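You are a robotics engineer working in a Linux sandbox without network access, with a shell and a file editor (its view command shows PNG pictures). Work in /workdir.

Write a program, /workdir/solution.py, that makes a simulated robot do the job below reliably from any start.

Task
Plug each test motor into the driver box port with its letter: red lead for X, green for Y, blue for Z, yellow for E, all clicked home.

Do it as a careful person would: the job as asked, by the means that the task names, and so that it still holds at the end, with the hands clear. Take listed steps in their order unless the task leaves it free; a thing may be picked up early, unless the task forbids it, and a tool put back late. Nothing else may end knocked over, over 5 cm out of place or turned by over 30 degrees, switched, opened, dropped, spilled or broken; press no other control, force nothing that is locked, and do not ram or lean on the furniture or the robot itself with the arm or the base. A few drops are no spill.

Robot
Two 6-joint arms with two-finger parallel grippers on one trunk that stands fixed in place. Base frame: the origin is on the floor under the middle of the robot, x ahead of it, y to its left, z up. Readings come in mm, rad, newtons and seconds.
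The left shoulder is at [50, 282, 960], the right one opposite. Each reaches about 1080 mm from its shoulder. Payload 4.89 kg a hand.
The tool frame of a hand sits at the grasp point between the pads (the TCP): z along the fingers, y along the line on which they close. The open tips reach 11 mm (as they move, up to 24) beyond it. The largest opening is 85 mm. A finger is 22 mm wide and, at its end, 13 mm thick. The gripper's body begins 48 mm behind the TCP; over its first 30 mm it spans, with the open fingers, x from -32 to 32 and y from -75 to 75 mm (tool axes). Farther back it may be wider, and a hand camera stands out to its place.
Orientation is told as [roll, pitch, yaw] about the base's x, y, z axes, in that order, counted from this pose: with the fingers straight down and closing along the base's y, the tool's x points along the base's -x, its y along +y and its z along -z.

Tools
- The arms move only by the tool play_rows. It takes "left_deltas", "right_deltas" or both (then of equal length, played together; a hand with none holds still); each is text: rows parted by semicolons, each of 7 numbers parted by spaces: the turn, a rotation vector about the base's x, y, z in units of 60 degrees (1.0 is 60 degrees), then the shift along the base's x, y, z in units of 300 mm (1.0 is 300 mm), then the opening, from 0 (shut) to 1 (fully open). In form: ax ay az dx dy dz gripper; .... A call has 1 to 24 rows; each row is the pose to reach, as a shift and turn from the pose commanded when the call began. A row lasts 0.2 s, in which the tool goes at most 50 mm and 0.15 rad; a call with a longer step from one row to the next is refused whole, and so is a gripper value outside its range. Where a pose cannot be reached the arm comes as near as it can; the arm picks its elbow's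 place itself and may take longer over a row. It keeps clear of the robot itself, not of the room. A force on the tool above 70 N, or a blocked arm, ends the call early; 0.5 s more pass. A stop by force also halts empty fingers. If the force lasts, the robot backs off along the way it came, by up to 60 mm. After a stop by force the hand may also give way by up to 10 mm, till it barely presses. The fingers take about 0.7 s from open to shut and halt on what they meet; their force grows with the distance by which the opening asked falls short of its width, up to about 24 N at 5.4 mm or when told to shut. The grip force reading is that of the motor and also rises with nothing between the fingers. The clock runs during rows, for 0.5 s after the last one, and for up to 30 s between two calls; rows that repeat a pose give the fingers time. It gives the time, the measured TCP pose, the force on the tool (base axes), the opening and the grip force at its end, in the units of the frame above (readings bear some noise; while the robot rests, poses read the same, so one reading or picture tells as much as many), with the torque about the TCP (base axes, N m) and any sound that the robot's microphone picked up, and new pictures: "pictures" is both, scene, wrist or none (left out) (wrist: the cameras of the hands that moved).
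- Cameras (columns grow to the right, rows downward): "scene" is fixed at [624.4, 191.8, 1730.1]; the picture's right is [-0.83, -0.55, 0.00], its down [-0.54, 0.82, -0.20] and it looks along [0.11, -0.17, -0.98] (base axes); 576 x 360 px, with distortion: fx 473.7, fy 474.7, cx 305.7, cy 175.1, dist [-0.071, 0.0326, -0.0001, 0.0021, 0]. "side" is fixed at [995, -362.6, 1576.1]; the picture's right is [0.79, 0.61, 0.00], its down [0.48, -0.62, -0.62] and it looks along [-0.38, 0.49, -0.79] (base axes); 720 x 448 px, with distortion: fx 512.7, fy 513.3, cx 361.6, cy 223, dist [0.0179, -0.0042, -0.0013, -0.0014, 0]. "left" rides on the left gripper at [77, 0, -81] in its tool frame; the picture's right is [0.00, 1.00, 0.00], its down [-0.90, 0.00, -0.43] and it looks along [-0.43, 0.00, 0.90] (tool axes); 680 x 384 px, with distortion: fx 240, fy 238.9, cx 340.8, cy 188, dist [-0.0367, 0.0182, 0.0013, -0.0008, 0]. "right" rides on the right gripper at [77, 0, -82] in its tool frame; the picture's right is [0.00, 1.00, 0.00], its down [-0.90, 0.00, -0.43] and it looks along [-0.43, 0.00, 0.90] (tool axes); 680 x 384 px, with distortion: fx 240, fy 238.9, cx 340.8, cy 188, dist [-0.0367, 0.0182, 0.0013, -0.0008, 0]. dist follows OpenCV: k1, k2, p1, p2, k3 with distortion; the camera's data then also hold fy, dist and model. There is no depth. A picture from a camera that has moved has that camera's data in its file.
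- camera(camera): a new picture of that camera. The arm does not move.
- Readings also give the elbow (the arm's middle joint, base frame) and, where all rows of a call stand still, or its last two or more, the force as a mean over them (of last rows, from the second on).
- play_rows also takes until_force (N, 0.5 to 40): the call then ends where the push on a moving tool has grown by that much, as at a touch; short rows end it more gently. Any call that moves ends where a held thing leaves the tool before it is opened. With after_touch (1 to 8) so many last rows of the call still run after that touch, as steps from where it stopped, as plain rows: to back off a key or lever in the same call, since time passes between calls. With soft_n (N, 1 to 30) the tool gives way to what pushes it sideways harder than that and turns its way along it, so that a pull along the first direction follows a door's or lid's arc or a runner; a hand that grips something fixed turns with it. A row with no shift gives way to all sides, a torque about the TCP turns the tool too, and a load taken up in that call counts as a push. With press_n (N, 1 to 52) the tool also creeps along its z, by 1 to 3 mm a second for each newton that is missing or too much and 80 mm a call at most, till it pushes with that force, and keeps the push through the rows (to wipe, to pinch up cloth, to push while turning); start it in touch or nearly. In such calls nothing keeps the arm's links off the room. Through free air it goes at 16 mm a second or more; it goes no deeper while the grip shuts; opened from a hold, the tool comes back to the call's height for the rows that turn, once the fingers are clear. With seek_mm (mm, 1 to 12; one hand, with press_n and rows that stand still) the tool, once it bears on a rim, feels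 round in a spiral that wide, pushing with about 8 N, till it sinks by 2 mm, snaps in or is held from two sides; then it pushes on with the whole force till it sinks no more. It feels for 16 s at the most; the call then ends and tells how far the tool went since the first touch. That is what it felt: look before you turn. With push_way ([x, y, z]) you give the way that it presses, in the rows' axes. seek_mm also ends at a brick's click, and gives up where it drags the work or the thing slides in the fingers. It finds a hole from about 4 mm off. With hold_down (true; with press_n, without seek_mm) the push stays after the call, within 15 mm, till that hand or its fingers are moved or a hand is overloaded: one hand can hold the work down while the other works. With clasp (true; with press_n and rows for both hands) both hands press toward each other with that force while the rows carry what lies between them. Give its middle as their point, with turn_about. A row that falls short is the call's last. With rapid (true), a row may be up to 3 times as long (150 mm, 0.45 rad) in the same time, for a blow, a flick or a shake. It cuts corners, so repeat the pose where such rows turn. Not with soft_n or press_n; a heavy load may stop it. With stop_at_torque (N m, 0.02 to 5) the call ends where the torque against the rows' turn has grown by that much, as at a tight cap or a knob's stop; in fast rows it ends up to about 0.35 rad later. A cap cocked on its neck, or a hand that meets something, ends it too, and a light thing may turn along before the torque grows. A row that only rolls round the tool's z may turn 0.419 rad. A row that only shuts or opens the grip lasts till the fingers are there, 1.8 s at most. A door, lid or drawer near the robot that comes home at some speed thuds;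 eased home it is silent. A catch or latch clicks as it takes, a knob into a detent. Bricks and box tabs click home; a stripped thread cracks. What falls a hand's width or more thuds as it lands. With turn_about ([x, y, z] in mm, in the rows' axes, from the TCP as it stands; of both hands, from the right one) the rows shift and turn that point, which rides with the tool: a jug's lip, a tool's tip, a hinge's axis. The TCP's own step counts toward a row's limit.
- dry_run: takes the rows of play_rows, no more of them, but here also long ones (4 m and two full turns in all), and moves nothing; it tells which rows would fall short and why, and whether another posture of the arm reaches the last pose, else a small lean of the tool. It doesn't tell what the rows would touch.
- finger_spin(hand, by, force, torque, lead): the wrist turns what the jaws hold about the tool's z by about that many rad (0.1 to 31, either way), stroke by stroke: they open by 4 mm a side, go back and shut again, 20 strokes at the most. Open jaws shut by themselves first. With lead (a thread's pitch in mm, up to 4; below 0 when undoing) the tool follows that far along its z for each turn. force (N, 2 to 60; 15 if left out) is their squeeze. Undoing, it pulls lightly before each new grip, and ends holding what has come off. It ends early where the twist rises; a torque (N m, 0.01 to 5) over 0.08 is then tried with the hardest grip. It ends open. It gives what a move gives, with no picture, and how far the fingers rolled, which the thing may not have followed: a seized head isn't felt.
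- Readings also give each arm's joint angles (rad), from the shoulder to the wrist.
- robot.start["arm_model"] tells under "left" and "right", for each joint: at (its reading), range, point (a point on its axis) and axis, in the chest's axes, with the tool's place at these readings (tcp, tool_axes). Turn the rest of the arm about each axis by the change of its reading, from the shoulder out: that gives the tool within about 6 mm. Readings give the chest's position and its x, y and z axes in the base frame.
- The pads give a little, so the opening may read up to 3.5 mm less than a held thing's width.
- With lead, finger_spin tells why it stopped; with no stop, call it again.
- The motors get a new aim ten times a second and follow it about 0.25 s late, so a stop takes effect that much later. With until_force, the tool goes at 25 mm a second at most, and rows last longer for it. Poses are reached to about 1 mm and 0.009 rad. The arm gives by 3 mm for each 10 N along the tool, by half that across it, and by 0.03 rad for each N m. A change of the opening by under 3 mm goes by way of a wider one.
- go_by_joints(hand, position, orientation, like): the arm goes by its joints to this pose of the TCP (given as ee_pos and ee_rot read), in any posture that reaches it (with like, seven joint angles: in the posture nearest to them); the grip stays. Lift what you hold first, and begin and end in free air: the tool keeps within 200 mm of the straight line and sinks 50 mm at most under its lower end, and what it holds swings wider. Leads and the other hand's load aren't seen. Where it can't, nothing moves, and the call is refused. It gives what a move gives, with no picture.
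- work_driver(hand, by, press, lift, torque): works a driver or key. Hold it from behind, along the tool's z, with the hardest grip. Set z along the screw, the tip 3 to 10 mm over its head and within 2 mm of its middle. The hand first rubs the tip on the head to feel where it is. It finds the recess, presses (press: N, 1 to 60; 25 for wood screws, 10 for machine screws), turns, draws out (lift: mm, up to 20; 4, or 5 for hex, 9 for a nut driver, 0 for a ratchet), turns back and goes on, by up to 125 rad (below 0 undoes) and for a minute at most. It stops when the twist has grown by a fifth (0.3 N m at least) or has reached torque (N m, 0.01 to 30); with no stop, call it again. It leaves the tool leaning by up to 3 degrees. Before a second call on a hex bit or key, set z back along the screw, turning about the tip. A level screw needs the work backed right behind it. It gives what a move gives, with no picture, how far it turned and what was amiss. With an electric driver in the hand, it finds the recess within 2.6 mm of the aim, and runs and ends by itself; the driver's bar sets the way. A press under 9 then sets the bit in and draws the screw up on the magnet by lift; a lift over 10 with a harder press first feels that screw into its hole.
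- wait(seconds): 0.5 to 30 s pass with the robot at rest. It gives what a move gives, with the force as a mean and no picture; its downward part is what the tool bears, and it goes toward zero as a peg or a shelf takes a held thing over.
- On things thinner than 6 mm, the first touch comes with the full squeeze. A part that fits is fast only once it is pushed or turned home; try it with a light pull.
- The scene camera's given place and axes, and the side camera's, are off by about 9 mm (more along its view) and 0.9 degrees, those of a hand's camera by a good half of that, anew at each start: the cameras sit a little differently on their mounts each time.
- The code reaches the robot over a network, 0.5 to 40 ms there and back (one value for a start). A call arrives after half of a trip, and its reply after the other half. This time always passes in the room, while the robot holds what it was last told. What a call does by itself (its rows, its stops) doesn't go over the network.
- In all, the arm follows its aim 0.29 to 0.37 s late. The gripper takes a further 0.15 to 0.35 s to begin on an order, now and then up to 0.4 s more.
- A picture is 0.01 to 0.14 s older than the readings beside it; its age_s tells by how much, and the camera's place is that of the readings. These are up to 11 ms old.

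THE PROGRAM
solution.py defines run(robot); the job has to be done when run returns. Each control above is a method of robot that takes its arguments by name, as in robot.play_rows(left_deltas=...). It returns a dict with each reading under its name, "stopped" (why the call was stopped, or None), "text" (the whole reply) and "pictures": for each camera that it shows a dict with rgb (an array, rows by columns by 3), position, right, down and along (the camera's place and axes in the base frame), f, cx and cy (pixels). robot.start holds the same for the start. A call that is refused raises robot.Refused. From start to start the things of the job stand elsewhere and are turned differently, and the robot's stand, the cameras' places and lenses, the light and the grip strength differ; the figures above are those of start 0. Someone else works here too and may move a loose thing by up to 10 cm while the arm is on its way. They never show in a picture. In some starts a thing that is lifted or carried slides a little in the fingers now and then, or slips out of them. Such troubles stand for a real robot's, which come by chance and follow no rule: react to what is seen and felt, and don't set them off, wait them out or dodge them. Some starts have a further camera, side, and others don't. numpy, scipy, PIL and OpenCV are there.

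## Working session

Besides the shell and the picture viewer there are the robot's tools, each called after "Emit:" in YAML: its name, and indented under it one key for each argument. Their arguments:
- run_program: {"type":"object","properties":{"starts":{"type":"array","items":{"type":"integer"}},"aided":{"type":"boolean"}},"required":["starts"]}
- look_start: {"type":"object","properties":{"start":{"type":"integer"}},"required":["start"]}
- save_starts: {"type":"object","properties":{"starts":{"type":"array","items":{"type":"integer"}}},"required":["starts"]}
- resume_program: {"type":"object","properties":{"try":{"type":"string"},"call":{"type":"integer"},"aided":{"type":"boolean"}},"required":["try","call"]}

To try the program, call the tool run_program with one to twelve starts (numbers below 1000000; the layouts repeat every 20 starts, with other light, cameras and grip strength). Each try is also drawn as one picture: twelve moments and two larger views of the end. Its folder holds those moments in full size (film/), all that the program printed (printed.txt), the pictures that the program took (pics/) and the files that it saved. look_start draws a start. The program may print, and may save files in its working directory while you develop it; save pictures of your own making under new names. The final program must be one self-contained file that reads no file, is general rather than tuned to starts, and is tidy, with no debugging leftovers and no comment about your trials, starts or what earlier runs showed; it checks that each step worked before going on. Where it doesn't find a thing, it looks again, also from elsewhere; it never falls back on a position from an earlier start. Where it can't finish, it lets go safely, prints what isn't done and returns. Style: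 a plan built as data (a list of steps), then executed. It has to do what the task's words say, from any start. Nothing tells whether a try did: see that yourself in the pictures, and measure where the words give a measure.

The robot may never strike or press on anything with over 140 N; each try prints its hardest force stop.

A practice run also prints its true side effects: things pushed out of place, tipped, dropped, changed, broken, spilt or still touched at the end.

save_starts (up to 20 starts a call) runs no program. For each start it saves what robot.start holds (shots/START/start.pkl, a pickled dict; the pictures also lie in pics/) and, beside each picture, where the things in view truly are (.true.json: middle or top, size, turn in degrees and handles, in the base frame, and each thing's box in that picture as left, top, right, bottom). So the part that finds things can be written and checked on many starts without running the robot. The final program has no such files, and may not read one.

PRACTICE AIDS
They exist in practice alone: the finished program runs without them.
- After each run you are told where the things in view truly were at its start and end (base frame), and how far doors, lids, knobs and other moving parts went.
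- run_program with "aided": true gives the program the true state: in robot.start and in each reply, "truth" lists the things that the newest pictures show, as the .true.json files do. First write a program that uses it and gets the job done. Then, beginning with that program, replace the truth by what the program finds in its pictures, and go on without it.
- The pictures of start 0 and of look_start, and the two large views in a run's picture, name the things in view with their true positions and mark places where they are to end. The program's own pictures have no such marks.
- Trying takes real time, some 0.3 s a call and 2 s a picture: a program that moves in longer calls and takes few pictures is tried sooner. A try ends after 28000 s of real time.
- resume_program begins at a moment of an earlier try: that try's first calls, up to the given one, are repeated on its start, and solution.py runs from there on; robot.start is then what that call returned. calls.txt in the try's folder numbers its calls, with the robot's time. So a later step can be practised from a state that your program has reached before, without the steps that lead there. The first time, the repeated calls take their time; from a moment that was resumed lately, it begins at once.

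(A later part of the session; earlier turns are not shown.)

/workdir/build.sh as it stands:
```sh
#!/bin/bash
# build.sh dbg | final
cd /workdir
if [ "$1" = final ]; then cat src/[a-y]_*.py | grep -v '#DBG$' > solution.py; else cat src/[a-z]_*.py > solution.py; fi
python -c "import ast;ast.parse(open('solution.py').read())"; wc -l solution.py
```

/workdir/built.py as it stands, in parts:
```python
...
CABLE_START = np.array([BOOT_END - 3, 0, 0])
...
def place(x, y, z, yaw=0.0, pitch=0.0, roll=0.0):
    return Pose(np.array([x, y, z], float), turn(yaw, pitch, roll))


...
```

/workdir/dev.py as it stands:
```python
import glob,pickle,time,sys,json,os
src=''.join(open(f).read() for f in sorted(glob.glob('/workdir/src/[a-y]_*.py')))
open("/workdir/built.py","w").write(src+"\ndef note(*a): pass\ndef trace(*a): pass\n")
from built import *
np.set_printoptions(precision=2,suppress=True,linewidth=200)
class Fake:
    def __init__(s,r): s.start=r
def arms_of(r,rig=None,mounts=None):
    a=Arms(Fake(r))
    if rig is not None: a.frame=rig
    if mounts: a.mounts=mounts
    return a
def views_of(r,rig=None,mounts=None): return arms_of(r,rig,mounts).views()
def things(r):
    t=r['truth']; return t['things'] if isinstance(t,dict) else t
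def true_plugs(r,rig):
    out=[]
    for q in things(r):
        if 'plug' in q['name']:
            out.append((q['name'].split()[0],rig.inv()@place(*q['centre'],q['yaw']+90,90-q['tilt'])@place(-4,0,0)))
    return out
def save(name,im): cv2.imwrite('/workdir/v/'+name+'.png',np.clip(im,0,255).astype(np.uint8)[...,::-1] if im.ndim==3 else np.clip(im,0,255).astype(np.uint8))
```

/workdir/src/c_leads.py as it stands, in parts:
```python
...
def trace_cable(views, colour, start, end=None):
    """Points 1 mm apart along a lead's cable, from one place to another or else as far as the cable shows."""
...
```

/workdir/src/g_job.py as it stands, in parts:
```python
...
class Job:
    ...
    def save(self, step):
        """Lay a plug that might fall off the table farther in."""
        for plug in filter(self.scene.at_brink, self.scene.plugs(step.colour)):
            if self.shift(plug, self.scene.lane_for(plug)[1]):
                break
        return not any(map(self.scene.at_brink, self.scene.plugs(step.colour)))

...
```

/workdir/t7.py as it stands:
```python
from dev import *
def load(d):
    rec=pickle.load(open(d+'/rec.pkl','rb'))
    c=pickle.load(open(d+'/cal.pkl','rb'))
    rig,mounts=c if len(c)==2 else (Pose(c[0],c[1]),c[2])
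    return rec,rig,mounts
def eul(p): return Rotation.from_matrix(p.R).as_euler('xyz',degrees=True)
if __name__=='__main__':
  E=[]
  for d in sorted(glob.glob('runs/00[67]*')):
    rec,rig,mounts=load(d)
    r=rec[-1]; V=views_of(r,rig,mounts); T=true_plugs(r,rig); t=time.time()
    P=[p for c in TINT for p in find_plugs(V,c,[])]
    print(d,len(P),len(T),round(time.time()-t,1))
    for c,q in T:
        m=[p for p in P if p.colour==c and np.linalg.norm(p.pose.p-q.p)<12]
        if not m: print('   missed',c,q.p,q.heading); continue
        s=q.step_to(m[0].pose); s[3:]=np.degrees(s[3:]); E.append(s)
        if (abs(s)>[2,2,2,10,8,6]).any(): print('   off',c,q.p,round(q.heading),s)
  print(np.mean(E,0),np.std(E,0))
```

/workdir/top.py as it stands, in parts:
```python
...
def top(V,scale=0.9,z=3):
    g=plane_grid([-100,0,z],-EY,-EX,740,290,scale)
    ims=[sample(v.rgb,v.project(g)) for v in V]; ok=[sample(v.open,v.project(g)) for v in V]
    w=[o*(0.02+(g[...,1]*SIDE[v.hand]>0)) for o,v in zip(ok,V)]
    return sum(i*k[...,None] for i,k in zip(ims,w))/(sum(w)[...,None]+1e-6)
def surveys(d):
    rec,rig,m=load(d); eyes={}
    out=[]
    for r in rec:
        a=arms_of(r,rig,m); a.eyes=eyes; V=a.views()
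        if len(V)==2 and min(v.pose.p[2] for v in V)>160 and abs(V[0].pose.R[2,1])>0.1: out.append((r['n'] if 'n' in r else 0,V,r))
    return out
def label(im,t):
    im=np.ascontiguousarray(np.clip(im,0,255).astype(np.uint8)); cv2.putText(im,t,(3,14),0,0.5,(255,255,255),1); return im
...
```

```bash
cd /workdir && grep -n -A22 "step haul" runs/021_start165/log.txt | cut -c1-260; echo; grep -n -A18 "step haul" runs/021_start161/log.txt | cut -c1-260 | head -70
```

```text
276:step haul green None
277-   #177 454.8 l(-14.4 224.8 73.5|0 -20 0) off [-0.9 -0.2  0.6] F[-0.4 -0.5  0. ] o27.0 r(-190.8 -295.0 229.9|0 0 1) off [-0.8 -0.  -0.1] F[ 0.2 -1.3  0.1] o29.9   
278-   #178 455.7 l(-14.4 225.1 73.6|0 -20 0) off [0.  0.3 0.1] F[ 0.2  0.2 -0.2] o27.0 {'pictures': 'wrist'}  
279- closer green (-12.0 225.0 25.6|0 0 0) -> (-11.8 225.1 25.7|0 1 0) true (-12.0 225.2 25.8|-0 0 0) 0.97 0.50
280- sides ('left', '(-13.3 225.1 25.0|0 -20 0)', 27.0, 1.22, None)
281-   #179 457.0 l(-13.4 224.4 46.1|0 -20 0) off [-0.1 -0.7 -0.9] F[-0.1  0.  -0.6] o27.0   
282-   #180 459.7 l(-13.7 225.2 25.1|0 -20 -0) off [-0.4  0.1  0.1] F[0.  0.3 0.1] o27.0 {'until_force': 4.0}  
283-   #181 460.9 l(-13.8 224.8 25.2|0 -20 -0) off [-0.  -0.4  0.1] F[-0.7 -0.9  0.1] o16.1   
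284-   #182 463.6 l(-37.8 224.7 25.8|0 -20 -0) off [ 0.9 -0.1  0.6] F[0.7 0.6 0.4] o16.1   ['heard: pop']
285-   #183 476.9 l(-153.7 199.3 297.8|0 -20 -0) off [  24.2   -0.5 -113.6] F[-0.9 -0.3 -4.3] o16.1 {'until_force': 5} stopped in row 16 (left hand): the force on the tool changed by as much as was asked; the commanded pose now l 
286-   #184 481.5 l(-153.6 200.1 240.0|0 -20 -0) off [  0.2   0.8 235.1] F[-0.1 -0.2 -1.5] o16.1 {'until_force': 2}  
287-   #185 486.2 l(-153.9 199.5 178.1|0 -20 -0) off [ -0.2   0.2 173.2] F[-0.3  0.2 -0.7] o16.1 {'until_force': 2}  
288-   #186 490.8 l(-154.9 198.8 118.4|0 -20 -0) off [ -1.2  -0.5 113.5] F[-0.  -0.4  0.6] o16.1 {'until_force': 2}  
289-   #187 495.3 l(-153.2 199.8 61.3|0 -21 0) off [ 0.6  0.5 56.3] F[ 0.   0.  -0.4] o16.1 {'until_force': 2}  
290-   #188 499.7 l(-153.3 199.0 5.2|0 -20 -0) off [ 0.5 -0.3  0.3] F[ 0.2 -0.1  0.4] o16.1 {'until_force': 2}  
291-   #189 501.6 l(-153.2 198.9 5.2|0 -20 -1) off [ 0.1 -0.1  0. ] F[0.1 0.1 0.1] o22.1   ['heard: thud, thud']
292-   #190 502.9 l(-162.0 198.9 71.5|0 -21 -1) off [-0.9 -0.   1.3] F[0.2 0.7 0. ] o22.1   
293-   #191 505.1 l(-105.1 100.2 199.0|-0 0 -10) off [-0.1  0.2 -1. ] F[-0.  -0.6  0.2] o22.1 r(-105.3 -100.6 200.6|0 0 10) off [-0.3 -0.6  0.6] F[0.4 0.4 0.3] o29.9 {'pictures': 'wrist'}  
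294-   #192 508.2 l(-60.0 129.8 230.2|10 -5 -14) off [ 0.  -0.2  0.2] F[0.2 0.1 0.3] o22.1 r(-59.3 -130.0 230.0|-10 -5 14) off [ 0.7 -0.   0. ] F[0.7 0.2 0.4] o29.9 {'pictures': 'wrist'}  
295-   #193 510.0 l(-150.0 110.5 169.2|-10 -10 -12) off [ 0.   0.5 -0.8] F[-0.3 -0.3 -0.1] o22.1 r(-150.5 -109.7 169.8|10 -10 12) off [-0.5  0.3 -0.2] F[-0.5  0.4  0.1] o29.9 {'pictures': 'wrist'}  
296-   #194 512.1 l(-119.8 249.8 200.0|0 0 -5) off [ 0.2 -0.2  0. ] F[0.  0.6 0.3] o22.1 r(-119.9 -249.7 200.2|0 0 5) off [0.1 0.3 0.2] F[-0.5 -0.5  0.2] o29.9 {'pictures': 'wrist'}  
297-survey pXpZpEmEmXmZ []
298-  MISMATCH green (-393.1 185.4 -730.7|35 -22 -0)

496:step haul blue None
497-   #332 780.3 l(-13.8 -22.4 72.8|-0 -20 0) off [-0.3 -3.4 -0. ] F[-0.6  0.5  0. ] o26.8 r(-191.3 -294.9 229.0|0 0 -0) off [-1.3  0.1 -1. ] F[ 0.3 -0.1  0.1] o16.4   
498-   #333 781.1 l(-13.9 -22.3 73.0|-0 -20 0) off [-0.1  0.1  0.2] F[-0.1  0.1 -0.3] o26.8 {'pictures': 'wrist'}  
499- closer blue (-12.0 -19.0 25.6|0 0 0) -> (-11.6 -19.4 26.1|0 -1 0) true (-11.9 -19.7 25.5|0 1 0) 0.97 0.50
500- sides ('left', '(-13.1 -19.4 25.3|0 -20 0)', 27.0, 1.64, None)
501-   #334 782.5 l(-13.7 -19.1 48.5|0 -20 -0) off [-0.5  0.3  1.2] F[-0.1 -0.   0.1] o26.8   
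502-   #335 783.6 l(-12.6 -18.9 47.2|-0 -20 0) off [ 0.6  0.4 -0.5] F[ 0.2 -0.2  0. ] o26.8   
503-   #336 786.2 l(-14.2 -18.9 25.9|0 -20 0) off [-1.1  0.5  0.6] F[ 0.2  0.6 -0.7] o26.8 {'until_force': 4.0}  
504-   #337 787.9 l(-14.2 -18.9 26.0|0 -20 0) off [ 0.  -0.   0.1] F[-0.2 -0.3 -0.1] o16.1   
505-   #338 790.5 l(-38.3 -18.4 24.9|0 -20 0) off [ 0.9  0.5 -1.1] F[-0.3 -0.2 -0.3] o16.1   ['heard: pop']
506-   #339 803.6 l(-154.1 -19.4 299.3|0 -20 0) off [  24.5   -0.5 -112.6] F[ 0.7  0.1 -0.1] o16.1 {'until_force': 5} stopped in row 16 (left hand): the force on the tool changed by as much as was asked; the commanded pose now l 
507-   #340 808.3 l(-154.9 -19.4 237.9|0 -20 0) off [ -0.8  -0.1 233.1] F[ 0.1 -0.3 -0.4] o16.1 {'until_force': 2}  
508-   #341 813.0 l(-153.5 -19.1 179.9|0 -20 0) off [  0.6   0.2 175.1] F[ 0.2 -0.3  0. ] o16.1 {'until_force': 2}  
509-   #342 817.6 l(-153.6 -19.3 120.8|-0 -20 -0) off [  0.5   0.1 116.1] F[0.3 0.  0. ] o16.1 {'until_force': 2}  
510-   #343 822.2 l(-154.5 -20.4 61.6|0 -21 0) off [-0.4 -1.  56.8] F[-0.2 -1.1  0. ] o16.1 {'until_force': 2}  
511-   #344 826.9 l(-153.9 -18.3 5.9|0 -20 0) off [0.2 1.  1.1] F[-0.5  0.5 -0.3] o16.1 {'until_force': 2} stopped in row 19 (left hand): the force on the tool changed by as much as was asked; the commanded pose now l 
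512-   #345 828.7 l(-153.9 -18.2 5.9|0 -20 0) off [-0.   0.1  0. ] F[ 0.1 -0.3 -0.1] o21.6   
513-   #346 830.1 l(-163.7 -18.4 71.3|0 -20 0) off [-1.8 -0.2  0.4] F[ 0.  -0.4 -0.1] o21.6   
514-   #347 832.4 l(-103.8 100.0 201.0|0 0 -10) off [ 1.2 -0.   1. ] F[-0.3  0.3  0.6] o21.6 r(-104.0 -100.7 198.6|0 0 10) off [ 1.  -0.7 -1.4] F[0.5 0.8 0.1] o16.4 {'pictures': 'wrist'}  
--
521:step haul red None
522-   #351 843.7 l(-188.8 294.2 229.5|0 -0 -0) off [ 1.2 -0.8 -0.5] F[-0.1 -1.4 -0.1] o21.6 r(-11.9 -151.2 73.9|-0 -20 0) off [ 1.6 -1.2  1.1] F[0.3 0.6 0.4] o27.0   
523-   #352 844.5 r(-11.9 -151.3 74.1|-0 -20 0) off [ 0.  -0.1  0.2] F[0.2 0.1 0.1] o27.0 {'pictures': 'wrist'}  
524- closer red (-12.0 -150.0 25.6|0 0 0) -> (-11.9 -149.4 25.6|-3 1 -1) true (-11.8 -149.6 25.6|-2 2 -0) 0.97 0.50
525- sides ('right', '(-13.4 -149.4 24.9|-3 -20 -0)', 27.0, 1.37, None)
526-   #353 845.9 r(-13.5 -148.7 46.8|-3 -20 0) off [-0.1  0.7 -0.1] F[ 0.5 -0.1  1.3] o27.0   
527-   #354 848.5 r(-13.4 -149.8 24.1|-3 -20 -0) off [-0.1 -0.5 -0.8] F[0.8 0.1 0.5] o27.0 {'until_force': 4.0}  
528-   #355 849.8 r(-13.4 -149.5 24.2|-3 -20 -0) off [0.  0.3 0.1] F[0.  0.8 0.1] o15.9   
529-   #356 852.5 r(-38.7 -150.3 23.7|-3 -20 -0) off [-0.3 -0.9 -0.5] F[-0.3  0.2  0.5] o15.9   ['heard: pop']
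530-   #357 870.3 r(-176.5 -148.9 410.3|-0 -20 -0) off [ 1.   0.6 -0.3] F[ 0.2  0.1 -1.3] o15.9 {'until_force': 5}  
531-   #358 874.7 r(-176.2 -110.7 390.6|90 -20 -0) off [  -0.4 -264.1  370. ] F[ 0.3  0.3 -0.1] o15.9   
532-   #359 879.2 r(-176.8 87.1 236.5|90 -20 0) off [ -0.9 -66.3 215.9] F[-0.   0.2 -0.9] o15.9   
533-   #360 883.4 r(-175.7 153.7 18.9|90 -20 -0) off [ 0.1  0.3 -1.7] F[-0.6  0.1  0.7] o15.9   
534-   #361 885.1 r(-176.5 152.8 4.6|90 -20 -0) off [-0.6 -0.6 -0.2] F[0.1 0.8 0.3] o15.9 {'until_force': 2}  
535-   #362 887.1 r(-176.7 152.8 4.6|90 -20 0) off [-0.2 -0.  -0. ] F[-0.   0.  -0.1] o21.9   
536-   #363 888.4 r(-182.9 153.0 69.8|90 -20 0) off [1.7 0.2 0.2] F[-0.3 -0.  -0.7] o21.9   
537-   #364 892.0 l(-105.2 100.5 201.4|-0 0 -10) off [-0.2  0.5  1.4] F[ 0.2 -0.4 -0.1] o21.6 r(-106.0 -99.9 199.9|0 -0 10) off [-1.   0.1 -0.1] F[ 0.2 -0.3 -0.2] o21.9 {'pictures': 'wrist'}  
538-   #365 895.5 l(-59.1 129.9 229.2|10 -5 -14) off [ 0.9 -0.1 -0.8] F[ 0.2 -0.   0.4] o21.6 r(-61.7 -129.6 231.1|-10 -5 14) off [-1.7  0.4  1.1] F[ 0.1 -0.3  0.4] o21.9 {'pictures': 'wrist'}  
539-   #366 897.6 l(-153.0 108.8 171.4|-10 -10 -12) off [-3.  -1.2  1.4] F[-0.3 -0.  -0.3] o21.6 r(-148.9 -110.2 171.2|10 -10 12) off [ 1.1 -0.2  1.2] F[-0.1 -0.2 -0.3] o21.9 {'pictures': 'wrist'}  
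--
543:step haul blue None
544-   #368 903.1 l(-187.0 296.5 231.1|0 -0 0) off [3.  1.5 1.1] F[-0.1  0.2  0. ] o21.6 r(-160.0 -20.5 55.0|12 -20 0) off [-0.4  0.9  1.8] F[0.6 1.  0.5] o26.6   
545-   #369 904.0 r(-160.0 -20.7 54.9|12 -20 0) off [-0.  -0.2 -0.1] F[0.  0.2 0. ] o26.6 {'pictures': 'wrist'}  
546- closer blue (-158.1 -21.1 7.1|12 -1 -2) -> (-153.2 -20.5 6.1|14 -1 -3) true (-157.9 -21.3 9.7|7 3 0) 0.98 1.00
547- sides ('right', '(-154.7 -20.8 5.3|14 -20 0)', 27.0, 0.04, None)
548-   #370 905.4 r(-154.3 -21.6 25.2|14 -20 0) off [ 0.4 -0.8 -2.1] F[-0.5 -0.  -0.6] o26.6   
549-   #371 906.4 r(-154.6 -20.6 26.5|14 -20 0) off [-0.   0.4 -0.1] F[-0.3 -0.5  0.6] o26.6   
550-   #372 909.1 r(-153.7 -20.2 5.3|14 -20 0) off [1.  0.6 0. ] F[ 0.2 -0.9 -0.1] o26.6 {'until_force': 4.0}  
551-   #373 910.4 r(-153.8 -19.5 5.1|15 -20 -0) off [-0.1  0.7 -0.2] F[-0.2 -0.1 -0.2] o12.2   
552-tip over [-153.5  -20.5   16.8]
553-   #374 915.5 r(-152.9 -21.4 27.0|30 -14 -50) off [ 0.6 -0.9  0.2] F[ 0.3 -0.2  0.1] o12.2 {'until_force': 5}  
554-   #375 917.5 r(-154.2 -20.9 13.5|29 -13 -50) off [-0.6 -0.4  0.7] F[ 1.2 -0.8  1.1] o12.2 {'until_force': 2} stopped in row 5 (right hand): the force on the tool changed by as much as was asked; the commanded pose now l 
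555-   #376 919.3 r(-154.2 -21.0 15.6|29 -12 -50) off [-0. -0.  2.] F[ 0.1 -1.1  3.2] o26.1   
556-   #377 920.8 r(-175.7 -5.3 73.3|30 -13 -50) off [-1.1  0.7 -3. ] F[-0.4 -0.1 -0.1] o26.1   
557-   #378 923.5 l(-189.9 295.0 229.8|0 -0 0) off [ 0.1 -0.  -0.2] F[ 0.  -0.2  0.3] o21.6 r(-154.6 -21.1 54.4|14 -20 -0) off [ 0.1 -0.2  1.2] F[0.6 0.1 0.3] o27.0   
558-   #379 924.4 r(-154.6 -20.9 54.4|14 -20 -0) off [-0.   0.1 -0. ] F[ 0.4 -0.1  0.2] o27.0 {'pictures': 'wrist'}  
559- closer blue (-153.2 -20.5 6.1|14 -1 -3) -> (-159.6 -23.3 5.9|17 -0 -3) true (-164.9 -23.9 9.9|1 6 0) 0.97 1.00
560- sides ('right', '(-161.0 -23.7 5.3|17 -20 0)', 27.0, 0.04, None)
561-   #380 925.8 r(-161.4 -23.8 26.9|17 -20 0) off [-0.4 -0.1 -0.4] F[ 0.8 -0.5  1.1] o27.0   
```

```bash
cd /workdir && for s in 164 172; do echo == $s; grep -n -A14 "step haul" runs/021_start$s/log.txt | cut -c1-230 | head -75; done
```

```text
== 164
270:step haul red None
271-   #188 460.9 l(-191.1 297.2 231.4|-0 0 -0) off [-1.1  2.2  1.4] F[-0.1 -0.6 -0.7] o26.8 r(-11.1 -151.6 68.1|0 -20 -0) off [ 2.4 -1.6 -4.8] F[-0.5 -0.6  0. ] o27.3   
272-   #189 461.9 r(-13.8 -150.1 74.5|-0 -20 0) off [-0.3 -0.1  1.7] F[0.1 0.5 0.4] o27.8   
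273-   #190 462.8 r(-13.8 -150.0 74.3|-0 -20 0) off [-0.   0.1 -0.2] F[-0.2 -0.1 -0.3] o27.8 {'pictures': 'wrist'}  
274- closer red (-12.0 -150.0 25.6|0 0 0) -> (-12.2 -150.1 25.7|0 1 1) true (-11.9 -150.9 25.7|1 0 0) 0.97 0.68
275- sides ('right', '(-13.7 -150.1 24.9|0 -20 0)', 27.0, 1.1, None)
276-   #191 464.2 r(-16.6 -150.7 49.6|0 -20 -0) off [-2.9 -0.6  2.6] F[ 0.1 -0.2 -0.4] o26.8   
277-   #192 465.3 r(-13.3 -149.6 46.8|1 -20 -0) off [ 0.4  0.5 -0.1] F[ 0.1 -0.2  0. ] o26.8   
278-   #193 468.0 r(-12.4 -150.3 28.4|0 -20 0) off [ 1.2 -0.2  3.5] F[ 0.8  0.5 -0.3] o26.8 {'until_force': 4.0}  
279-   #194 469.4 r(-12.4 -150.4 28.4|0 -20 0) off [ 0.  -0.1  0. ] F[-0.   0.1  0.1] o16.1   
280-   #195 472.1 r(-38.9 -151.0 26.8|0 -20 0) off [-1.5 -0.6 -1.6] F[-0.5 -0.3  0. ] o16.1   ['heard: pop']
281-   #196 485.5 r(-151.7 -149.3 305.5|0 -20 0) off [  24.5    1.1 -109.2] F[-0.5  0.2  0.4] o16.1 {'until_force': 5} stopped in row 17 (right hand): the force on the tool changed by as much as was asked; the commanded pose now  
282-   #197 490.4 r(-150.5 -151.7 243.2|0 -20 0) off [  1.2  -2.3 238.4] F[ 1.2 -0.7 -0.6] o16.1 {'until_force': 2}  
283-   #198 495.1 r(-152.0 -148.6 184.2|0 -20 0) off [ -0.3   0.8 179.4] F[-0.1  0.4 -1.4] o16.1 {'until_force': 2}  
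284-   #199 499.7 r(-151.8 -147.9 123.8|0 -20 0) off [ -0.1   1.5 119. ] F[ 0.1  0.3 -0.1] o16.1 {'until_force': 2}  
--
373:step haul red None
374-   #260 641.6 l(-187.2 292.3 232.2|0 -0 -0) off [ 2.8 -2.7  2.2] F[-0.2  0.2 -0.3] o26.8 r(-174.1 -152.6 55.9|-5 -12 0) off [-1.1 -1.8 -0.7] F[ 0.7 -0.8  0. ] o26.9   
375-   #261 642.4 r(-174.0 -152.7 55.9|-5 -12 0) off [ 0.1 -0.1  0. ] F[ 0.1 -0.4 -0. ] o26.9 {'pictures': 'wrist'}  
376- closer red (-171.5 -151.0 10.9|-5 -3 -3) -> (-168.5 -152.0 10.9|-4 -0 0) true (-169.3 -146.9 11.3|-53 -6 0) 0.79 0.75
377- sides ('right', '(-170.0 -151.9 8.7|-4 -12 -0)', 27.0, 1.21, None)
378-   #262 643.8 r(-170.6 -150.2 31.2|-4 -12 0) off [-0.6  1.7  0.5] F[-0.2 -0.5  0. ] o26.9   
379-   #263 644.9 r(-170.1 -151.2 31.0|-4 -12 -0) off [0.  0.2 0.2] F[-0.3 -0.4 -0.9] o26.9   
380-   #264 647.6 r(-169.3 -152.2 10.2|-4 -12 0) off [ 0.7 -0.3  1.5] F[-0.3 -0.5 -0.2] o26.9 {'until_force': 4.0}  
381-   #265 648.8 r(-169.4 -152.2 10.2|-4 -12 0) off [-0.1 -0.   0. ] F[ 0.1 -0.1  0.1] o12.2   
382-tip over [-169.4 -152.7   15.7]
383-   #266 654.0 r(-169.7 -153.9 25.7|5 -8 -48) off [-0.3 -1.2 -0. ] F[-0.8 -0.1 -0.3] o12.2 {'until_force': 5}  
384-   #267 655.8 r(-168.7 -151.3 14.7|5 -8 -49) off [0.7 1.4 2.8] F[0.2 0.2 2.2] o12.2 {'until_force': 2} stopped in row 5 (right hand): the force on the tool changed by as much as was asked; the commanded pose now l 
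385-   #268 657.9 r(-168.2 -151.7 16.6|5 -8 -49) off [ 0.5 -0.4  1.9] F[-0.1 -1.3  3.6] o25.7   
386-   #269 659.3 r(-182.4 -132.2 77.1|5 -8 -49) off [-2.2  1.  -0.9] F[ 0.6  0.2 -0.9] o25.8   
387-   #270 662.1 l(-190.1 294.6 229.8|0 -0 -0) off [-0.1 -0.4 -0.2] F[0.5 0.  0.9] o26.8 r(-168.1 -153.7 54.4|-3 -12 0) off [ 1.8 -1.8 -2.3] F[-0.6  0.6 -0.4] o26.5   
--
444:step haul red None
445-   #307 739.7 l(-188.6 295.0 229.8|-0 -0 0) off [ 1.4  0.  -0.2] F[ 0.  -0.2  0.4] o23.0 r(-176.6 -150.8 58.8|3 -18 0) off [-2.3 -1.3  2.3] F[ 0.2 -0.3  0.1] o26.7   
446-   #308 740.6 r(-176.7 -150.6 58.7|3 -18 0) off [-0.1  0.1 -0.1] F[0.1 0.3 0.3] o26.7 {'pictures': 'wrist'}  
447- closer red (-172.7 -149.4 9.1|3 -6 -3) -> (-168.9 -145.2 9.6|4 -6 -0) true (-168.4 -143.1 11.3|-83 -5 0) 0.73 0.75
448- sides ('right', '(-170.4 -145.4 8.5|4 -18 0)', 27.0, 1.25, None)
449-   #309 742.0 r(-167.7 -147.6 28.6|4 -18 -0) off [ 2.6 -2.3 -1.9] F[ 0.4 -0.4 -0.8] o26.7   
450-   #310 743.1 r(-170.0 -144.2 31.6|5 -18 0) off [0.4 1.1 1.1] F[-0.4  0.4  0.2] o26.7   
451-   #311 744.1 r(-170.8 -144.8 30.4|4 -18 0) off [-0.5  0.2 -0.4] F[-0.8  0.1  0.2] o26.7   
452-   #312 746.8 r(-169.7 -144.5 8.4|5 -18 -0) off [ 0.7  0.8 -0.1] F[-0.   0.1  0.1] o26.7 {'until_force': 4.0}  
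453-   #313 748.3 r(-169.7 -144.5 8.4|5 -18 -0) off [0. 0. 0.] F[-0.1 -0.1 -0.2] o12.2   
454-tip over [-169.6 -145.6   16.9]
455-   #314 753.4 r(-170.4 -145.7 27.6|14 -14 -50) off [-0.8 -0.1  0.8] F[ 0.9 -0.5 -0.2] o12.2 {'until_force': 5}  
456-   #315 755.3 r(-169.2 -145.2 14.0|13 -14 -50) off [0.4 0.4 1. ] F[-0.7 -0.4  1.4] o12.2 {'until_force': 2} stopped in row 5 (right hand): the force on the tool changed by as much as was asked; the commanded pose now l 
457-   #316 757.1 r(-169.2 -145.1 15.5|13 -14 -50) off [0.  0.1 1.5] F[ 0.  -0.6  3. ] o26.3   
458-   #317 758.4 r(-187.4 -125.8 73.2|13 -14 -50) off [-2.1  1.6 -3.1] F[-0.9  0.1 -0.2] o26.3   
--
588:step haul green None
589-   #400 949.7 l(-17.6 225.9 77.4|0 -20 -0) off [-4.1  0.9  4.5] F[-0.3  0.8 -0.2] o26.7 r(-189.2 -297.9 228.7|0 0 0) off [ 0.8 -2.9 -1.3] F[ 0.2  0.1 -0.9] o30.2   
590-   #401 950.7 l(-12.9 224.5 71.0|0 -20 -0) off [ 0.6 -0.5 -1.9] F[ 0.5 -0.2  0. ] o26.7   
591-   #402 951.6 l(-12.8 224.4 70.9|0 -20 -0) off [ 0.  -0.1 -0.1] F[-0.  -0.1  0. ] o26.7 {'pictures': 'wrist'}  
592- closer green (-12.0 225.0 25.6|0 0 0) -> (-12.5 224.8 25.8|-0 1 0) true (-12.3 225.2 25.7|0 0 0) 0.97 0.50
593- sides ('left', '(-14.0 224.8 25.1|-0 -20 0)', 27.0, 1.05, None)
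594-   #403 953.0 l(-11.1 224.4 47.1|-0 -20 0) off [ 2.8 -0.4  0.1] F[-0.9 -0.1 -0.3] o26.7   
595-   #404 954.1 l(-15.1 223.9 46.7|0 -20 -0) off [-1.2 -0.9 -0.4] F[-0.1  0.9 -0.2] o26.7   
596-   #405 955.1 l(-14.7 224.3 46.7|-0 -20 0) off [-0.4 -0.2 -0.3] F[-0.2 -0.1  0.5] o26.7   
597-   #406 957.8 l(-12.9 225.8 23.9|0 -20 -0) off [ 1.1  0.9 -1.2] F[ 0.3 -0.2  0.5] o26.7 {'until_force': 4.0}  
598-   #407 959.1 l(-13.0 224.6 24.3|0 -20 -1) off [-0.1 -1.1  0.4] F[-0.3 -2.   0.1] o15.9   
599-   #408 961.8 l(-38.0 226.8 23.9|-0 -20 -0) off [ 0.   2.1 -0.4] F[ 0.7 -0.3 -0.4] o15.9   ['heard: pop']
600-   #409 975.0 l(-151.9 199.4 296.5|-0 -20 -0) off [  24.6   -0.4 -114. ] F[-0.8 -0.3 -4.2] o15.9 {'until_force': 5} stopped in row 16 (left hand): the force on the tool changed by as much as was asked; the commanded pose now l
601-   #410 979.7 l(-151.9 199.2 237.7|-0 -20 -0) off [ -0.   -0.2 232.8] F[ 0.1  1.  -0.8] o15.9 {'until_force': 2}  
602-   #411 984.4 l(-151.9 200.0 177.7|0 -20 -1) off [ -0.    0.6 172.9] F[ 1.1 -0.1  0.1] o15.9 {'until_force': 2}  
== 172
197:step haul yellow None
198-   #128 334.8 l(-11.8 149.1 72.9|-0 -20 0) off [ 1.7 -0.9  0. ] F[0.6 0.9 0.4] o26.8 r(-190.4 -294.8 229.7|0 -0 0) off [-0.4  0.2 -0.3] F[-0.3 -0.7 -0.7] o29.5   
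199-   #129 335.6 l(-11.8 149.4 73.0|-0 -20 0) off [0.  0.3 0.1] F[ 0.2  0.1 -0.2] o26.8 {'pictures': 'wrist'}  
200- closer yellow (-12.0 150.0 25.6|0 0 0) -> (-12.6 149.8 25.7|1 1 -0) true (-11.7 150.4 25.7|-0 0 0) 0.98 0.50
201- sides ('left', '(-14.1 149.8 25.0|1 -20 0)', 27.0, 1.02, None)
202-   #130 337.0 l(-15.0 150.0 47.2|1 -20 0) off [-0.9  0.2  0.2] F[ 0.3 -0.5  0.1] o26.8   
203-   #131 339.7 l(-13.9 149.9 25.2|1 -20 0) off [0.2 0.1 0.2] F[ 0.3 -0.8 -0.2] o26.8 {'until_force': 4.0}  
204-   #132 340.9 l(-13.9 149.9 25.3|1 -20 -0) off [ 0.  -0.   0.1] F[-0.2 -0.1  0. ] o16.3   
205-   #133 343.6 l(-38.6 149.3 25.1|1 -20 0) off [ 0.3 -0.6 -0.2] F[0.1 0.2 0.2] o16.3   ['heard: pop']
206-   #134 356.7 l(-154.3 150.1 298.4|0 -20 0) off [  23.     0.2 -113.2] F[-0.8 -0.2 -4.2] o16.3 {'until_force': 5} stopped in row 15 (left hand): the force on the tool changed by as much as was asked; the commanded pose now l 
207-   #135 361.4 l(-153.8 150.2 240.0|0 -20 0) off [  0.6   0.1 235.2] F[ 0.2 -0.2 -0.1] o16.3 {'until_force': 2}  
208-   #136 366.0 l(-155.4 150.1 178.7|0 -20 0) off [ -1.    0.  173.9] F[ 0.7 -0.6 -0.1] o16.3 {'until_force': 2}  
209-   #137 370.7 l(-153.5 150.3 118.2|0 -20 0) off [  0.9   0.2 113.4] F[-0.7 -0.4  0.1] o16.3 {'until_force': 2}  
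210-   #138 375.1 l(-154.4 150.4 61.8|0 -20 0) off [-0.   0.3 57. ] F[-0.  -0.7  0.4] o16.3 {'until_force': 2}  
211-   #139 379.8 l(-154.0 149.6 5.5|0 -20 0) off [ 0.3 -0.5  0.7] F[0.2 0.4 0.7] o16.3 {'until_force': 2} stopped in row 19 (left hand): the force on the tool changed by as much as was asked; the commanded pose now l 
--
360:step haul blue None
361-   #226 588.2 l(-191.1 294.8 229.1|0 -0 -0) off [-1.1 -0.2 -0.9] F[-0.4 -0.3 -0.1] o29.8 r(-13.6 -226.2 73.6|0 -20 0) off [-0.1 -1.2  0.7] F[-0.4  0.8  0.2] o27.0   
362-   #227 589.1 r(-13.5 -226.3 73.8|0 -20 0) off [ 0.1 -0.   0.2] F[0.2 0.1 0.1] o27.0 {'pictures': 'wrist'}  
363- closer blue (-12.0 -225.0 25.6|0 0 0) -> (-12.7 -225.1 25.7|0 0 0) true (-12.3 -224.6 25.7|-0 0 0) 0.98 0.67
364- sides ('right', '(-14.2 -225.1 24.9|0 -20 0)', 27.0, 0.97, None)
365-   #228 590.4 r(-15.2 -224.9 46.6|0 -20 0) off [-0.9  0.2 -0.4] F[-0.4 -0.4 -0.1] o27.0   
366-   #229 593.0 r(-14.2 -225.2 24.7|0 -20 0) off [ 0.1 -0.2 -0.3] F[-0.7  0.  -0.4] o27.0 {'until_force': 4.0}  
367-   #230 594.5 r(-14.2 -225.0 24.8|0 -20 0) off [0.  0.2 0.1] F[0.1 0.7 0.2] o16.2   
368-   #231 597.1 r(-39.4 -224.2 24.4|0 -20 0) off [-0.2  0.8 -0.4] F[-0.1  0.5  0.3] o16.2   ['heard: pop']
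369-   #232 610.2 r(-153.4 -226.1 296.4|-0 -20 0) off [  24.    -1.1 -114.7] F[-0.9  1.  -4.1] o16.2 {'until_force': 5} stopped in row 15 (right hand): the force on the tool changed by as much as was asked; the commanded pose now 
370-   #233 614.9 r(-152.9 -225.9 238.5|-0 -20 0) off [  0.5   0.2 233.7] F[ 0.2 -0.7 -0.8] o16.2 {'until_force': 2}  
371-   #234 619.5 r(-153.6 -225.2 177.2|0 -20 0) off [ -0.2   0.9 172.4] F[-1.  -0.3 -0.6] o16.2 {'until_force': 2}  
372-   #235 624.1 r(-152.7 -226.8 118.0|-0 -20 0) off [  0.7  -0.7 113.2] F[-0.3  0.  -0.8] o16.2 {'until_force': 2}  
373-   #236 628.6 r(-153.9 -225.9 61.2|-0 -20 0) off [-0.4  0.2 56.4] F[0.1 0.1 0.3] o16.2 {'until_force': 2}  
374-   #237 633.0 r(-153.6 -226.0 5.2|-0 -20 0) off [-0.1  0.1  0.4] F[-0.2  0.8  0.3] o16.2 {'until_force': 2}  
```

```bash
cd /workdir && cat top.py | head -40; cat t22.py | head -20; grep -n -B3 -A8 "FORCED HANG" runs/021_start161/log.txt | cut -c1-200 | head -30
```

```text
from t7 import *
def top(V,scale=0.9,z=3):
    g=plane_grid([-100,0,z],-EY,-EX,740,290,scale)
    ims=[sample(v.rgb,v.project(g)) for v in V]; ok=[sample(v.open,v.project(g)) for v in V]
    w=[o*(0.02+(g[...,1]*SIDE[v.hand]>0)) for o,v in zip(ok,V)]
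    return sum(i*k[...,None] for i,k in zip(ims,w))/(sum(w)[...,None]+1e-6)
def surveys(d):
    rec,rig,m=load(d); eyes={}
    out=[]
    for r in rec:
        a=arms_of(r,rig,m); a.eyes=eyes; V=a.views()
        if len(V)==2 and min(v.pose.p[2] for v in V)>160 and abs(V[0].pose.R[2,1])>0.1: out.append((r['n'] if 'n' in r else 0,V,r))
    return out
def label(im,t):
    im=np.ascontiguousarray(np.clip(im,0,255).astype(np.uint8)); cv2.putText(im,t,(3,14),0,0.5,(255,255,255),1); return im
def sheet2(name,ims,n):
    ims=ims+[np.zeros_like(ims[0])]*(-len(ims)%n)
    save(name,np.vstack([np.hstack(ims[i:i+n]) for i in range(0,len(ims),n)]))
if __name__=='__main__':
    if sys.argv[1]=='first':
        sheet2('a',[label(top(surveys(d)[0][1]),d[-8:]) for d in sys.argv[2:]],2)
    else:
        S=surveys(sys.argv[1]); 
        lo,hi=(int(sys.argv[2]),int(sys.argv[3])) if len(sys.argv)>2 else (0,9999)
        sheet2('a',[label(top(V,0.72),str(n)) for n,V,r in S[1:] if lo<=n<=hi][:18],3)
import pickle,sys,numpy as np,cv2
from PIL import Image
d=sys.argv[1]; ns=list(map(int,sys.argv[2:]))
rec=pickle.load(open(d+'/rec.pkl','rb'))
ims=[p['rgb'] for q in rec if q['n'] in ns for k,p in q['pictures'].items() if k in('left','right')]
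while len(ims)%2: ims.append(ims[0]*0)
Image.fromarray(np.vstack([np.hstack(ims[i:i+2]) for i in range(0,len(ims),2)]).astype('uint8')).save('v/a.png')
210-   #136 332.0 l(-205.1 121.1 29.9|96 -12 0) off [ 0.  -0.1  0.6] F[0.2 0.8 0. ] o26.6   
211-   #137 334.9 l(-205.3 121.3 6.4|96 -12 0) off [-0.2  0.1 -0.9] F[-0.3 -0.6 -0.2] o26.6 {'until_force': 4.0}  
212-   #138 336.3 l(-205.4 121.4 6.4|96 -12 0) off [-0.1  0.1  0. ] F[0.  0.2 0.1] o15.8   
213:FORCED HANG
214-   #139 339.6 l(-308.6 -20.1 40.5|120 -12 -0) off [1.  1.1 0.1] F[-0.4  0.1 -0.2] o15.8   
215-   #140 341.4 l(-308.5 -20.1 40.5|120 -12 -0) off [0.1 0.  0. ] F[ 0.   0.1 -0.1] o29.9   
216-   #141 342.7 l(-317.9 -21.8 105.4|120 -12 -0) off [-1.4 -1.7 -0.1] F[ 0.4  0.3 -0.5] o29.9   
217-   #142 347.1 l(-103.6 101.0 201.5|0 0 -10) off [1.4 1.  1.5] F[0.4 0.2 0.5] o29.9 r(-106.7 -100.9 200.2|-0 -0 10) off [-1.7 -0.9  0.2] F[0.1 0.  0. ] o22.5 {'pictures': 'wrist'}  
218-   #143 350.5 l(-60.3 130.0 228.9|10 -5 -14) off [-0.3 -0.  -1.1] F[0.2 0.1 0.4] o29.9 r(-59.0 -128.2 231.0|-10 -5 14) off [1.  1.8 1. ] F[ 0.8 -0.   0.4] o22.5 {'pictures': 'wrist'}  
219-   #144 352.4 l(-149.3 108.5 169.5|-10 -10 -12) off [ 0.7 -1.5 -0.5] F[-0.3 -0.2 -0.2] o29.9 r(-149.7 -110.1 168.9|10 -10 12) off [ 0.3 -0.1 -1.1] F[-0.2 -0.1 -0.2] o22.5 {'pictures': 'wrist'}  
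220-   #145 354.8 l(-121.4 252.1 199.3|0 0 -5) off [-1.4  2.1 -0.7] F[-0.3  0.8  0.1] o29.9 r(-117.8 -249.3 198.4|0 -0 5) off [ 2.2  0.7 -1.6] F[-0.4 -0.5 -0.1] o22.5 {'pictures': 'wrist'}  
221-survey pEmEmX g(-167 286 5|91) g(-179 -88 6|-91) b(-192 177 6|103) b(-195 -195 7|-97) b<g g_b3 [bg]
--
453-   #302 706.6 r(-151.7 -250.1 27.8|-66 -20 0) off [-0.4  0.2  0.5] F[-0.2  0.2  0. ] o27.4   
454-   #303 709.5 r(-151.8 -250.0 3.5|-65 -20 -0) off [-0.2  0.5 -1.8] F[ 0.2 -0.5  0.3] o27.4 {'until_force': 4.0}  
455-   #304 710.9 r(-151.7 -249.8 3.7|-66 -20 -0) off [0.1 0.1 0.2] F[ 0.  -0.1  0.3] o16.2   
456:FORCED HANG
457-   #305 714.2 r(-307.6 -148.0 38.7|-120 -20 -0) off [ 1.2 -0.8  1. ] F[-0.   0.4 -0.1] o16.2   
458-   #306 716.0 r(-307.6 -148.0 38.7|-120 -20 -0) off [0. 0. 0.] F[ 0.  -0.1 -0. ] o29.7   
459-   #307 717.3 r(-316.3 -146.8 103.3|-120 -20 -0) off [-0.7  1.2 -0.4] F[-0.1 -0.5 -0.7] o29.7   
460-   #308 721.7 l(-105.7 99.4 197.7|-0 -0 -10) off [-0.7 -0.6 -2.3] F[ 0.2 -0.5 -0. ] o22.7 r(-105.6 -100.4 199.3|0 0 10) off [-0.6 -0.4 -0.7] F[-0.1 -0.1  0.1] o29.7 {'pictures': 'wrist'}  
461-   #309 724.8 l(-58.9 129.6 231.4|10 -5 -14) off [ 1.1 -0.4  1.4] F[0.2 0.5 0.3] o22.7 r(-61.3 -129.5 231.1|-10 -5 14) off [-1.3  0.5  1.1] F[ 0.4 -0.4  0.7] o29.7 {'pictures': 'wrist'}  
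462-   #310 727.0 l(-148.6 111.9 170.1|-10 -10 -12) off [1.4 1.9 0.1] F[-0.4  0.1 -0.2] o22.7 r(-148.7 -109.4 170.4|10 -10 12) off [1.3 0.6 0.4] F[-0.8 -0.2  0.1] o29.7 {'pictures': 'wrist'}  
463-   #311 729.7 l(-120.9 250.1 199.6|-0 -0 -5) off [-0.9  0.1 -0.4] F[-0.2  0.5  0.1] o22.7 r(-118.1 -250.8 197.0|0 0 5) off [ 1.9 -0.8 -3. ] F[ 0.2 -0.8 -0.1] o29.7 {'pictures': 'wrist'}  
464-survey pYpZpEmYmEmX r(-249 -155 6|32) []
```

```bash
cd /workdir && cat > t30.py <<'EOF'
from top import *
import importlib
d=sys.argv[1]; n=int(sys.argv[2]); colour=sys.argv[3]; y=float(sys.argv[4])
S=[s for s in surveys(d) if s[0]==n][0]
V=S[1]
c=trace_cable(V,colour,place(-12,y,25.6)(CABLE_START))
print(c[::15].round())
im=label(top(V,1.4),str(n))
for p in c[::4]:
    cv2.circle(im,(int((370-p[1])*1.4),int((45-p[0])*1.4)),1,(255,255,255),-1)
save('a',im)
EOF
./build.sh dbg; head -12 t7.py; python t30.py runs/021_start161 142 red -150
```

```text
1704 solution.py
from dev import *
def load(d):
    rec=pickle.load(open(d+'/rec.pkl','rb'))
    c=pickle.load(open(d+'/cal.pkl','rb'))
    rig,mounts=c if len(c)==2 else (Pose(c[0],c[1]),c[2])
    return rec,rig,mounts
def eul(p): return Rotation.from_matrix(p.R).as_euler('xyz',degrees=True)
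if __name__=='__main__':
  E=[]
  for d in sorted(glob.glob('runs/00[67]*')):
    rec,rig,mounts=load(d)
    r=rec[-1]; V=views_of(r,rig,mounts); T=true_plugs(r,rig); t=time.time()
[[ -35. -150.    3.]
 [ -49. -151.    3.]
 [ -64. -149.    3.]
 [ -79. -146.    3.]
 [ -94. -143.    3.]
 [-108. -139.    3.]
 [-122. -134.    3.]
 [-137. -131.    3.]
 [-152. -130.    3.]
 [-167. -130.    3.]]
```

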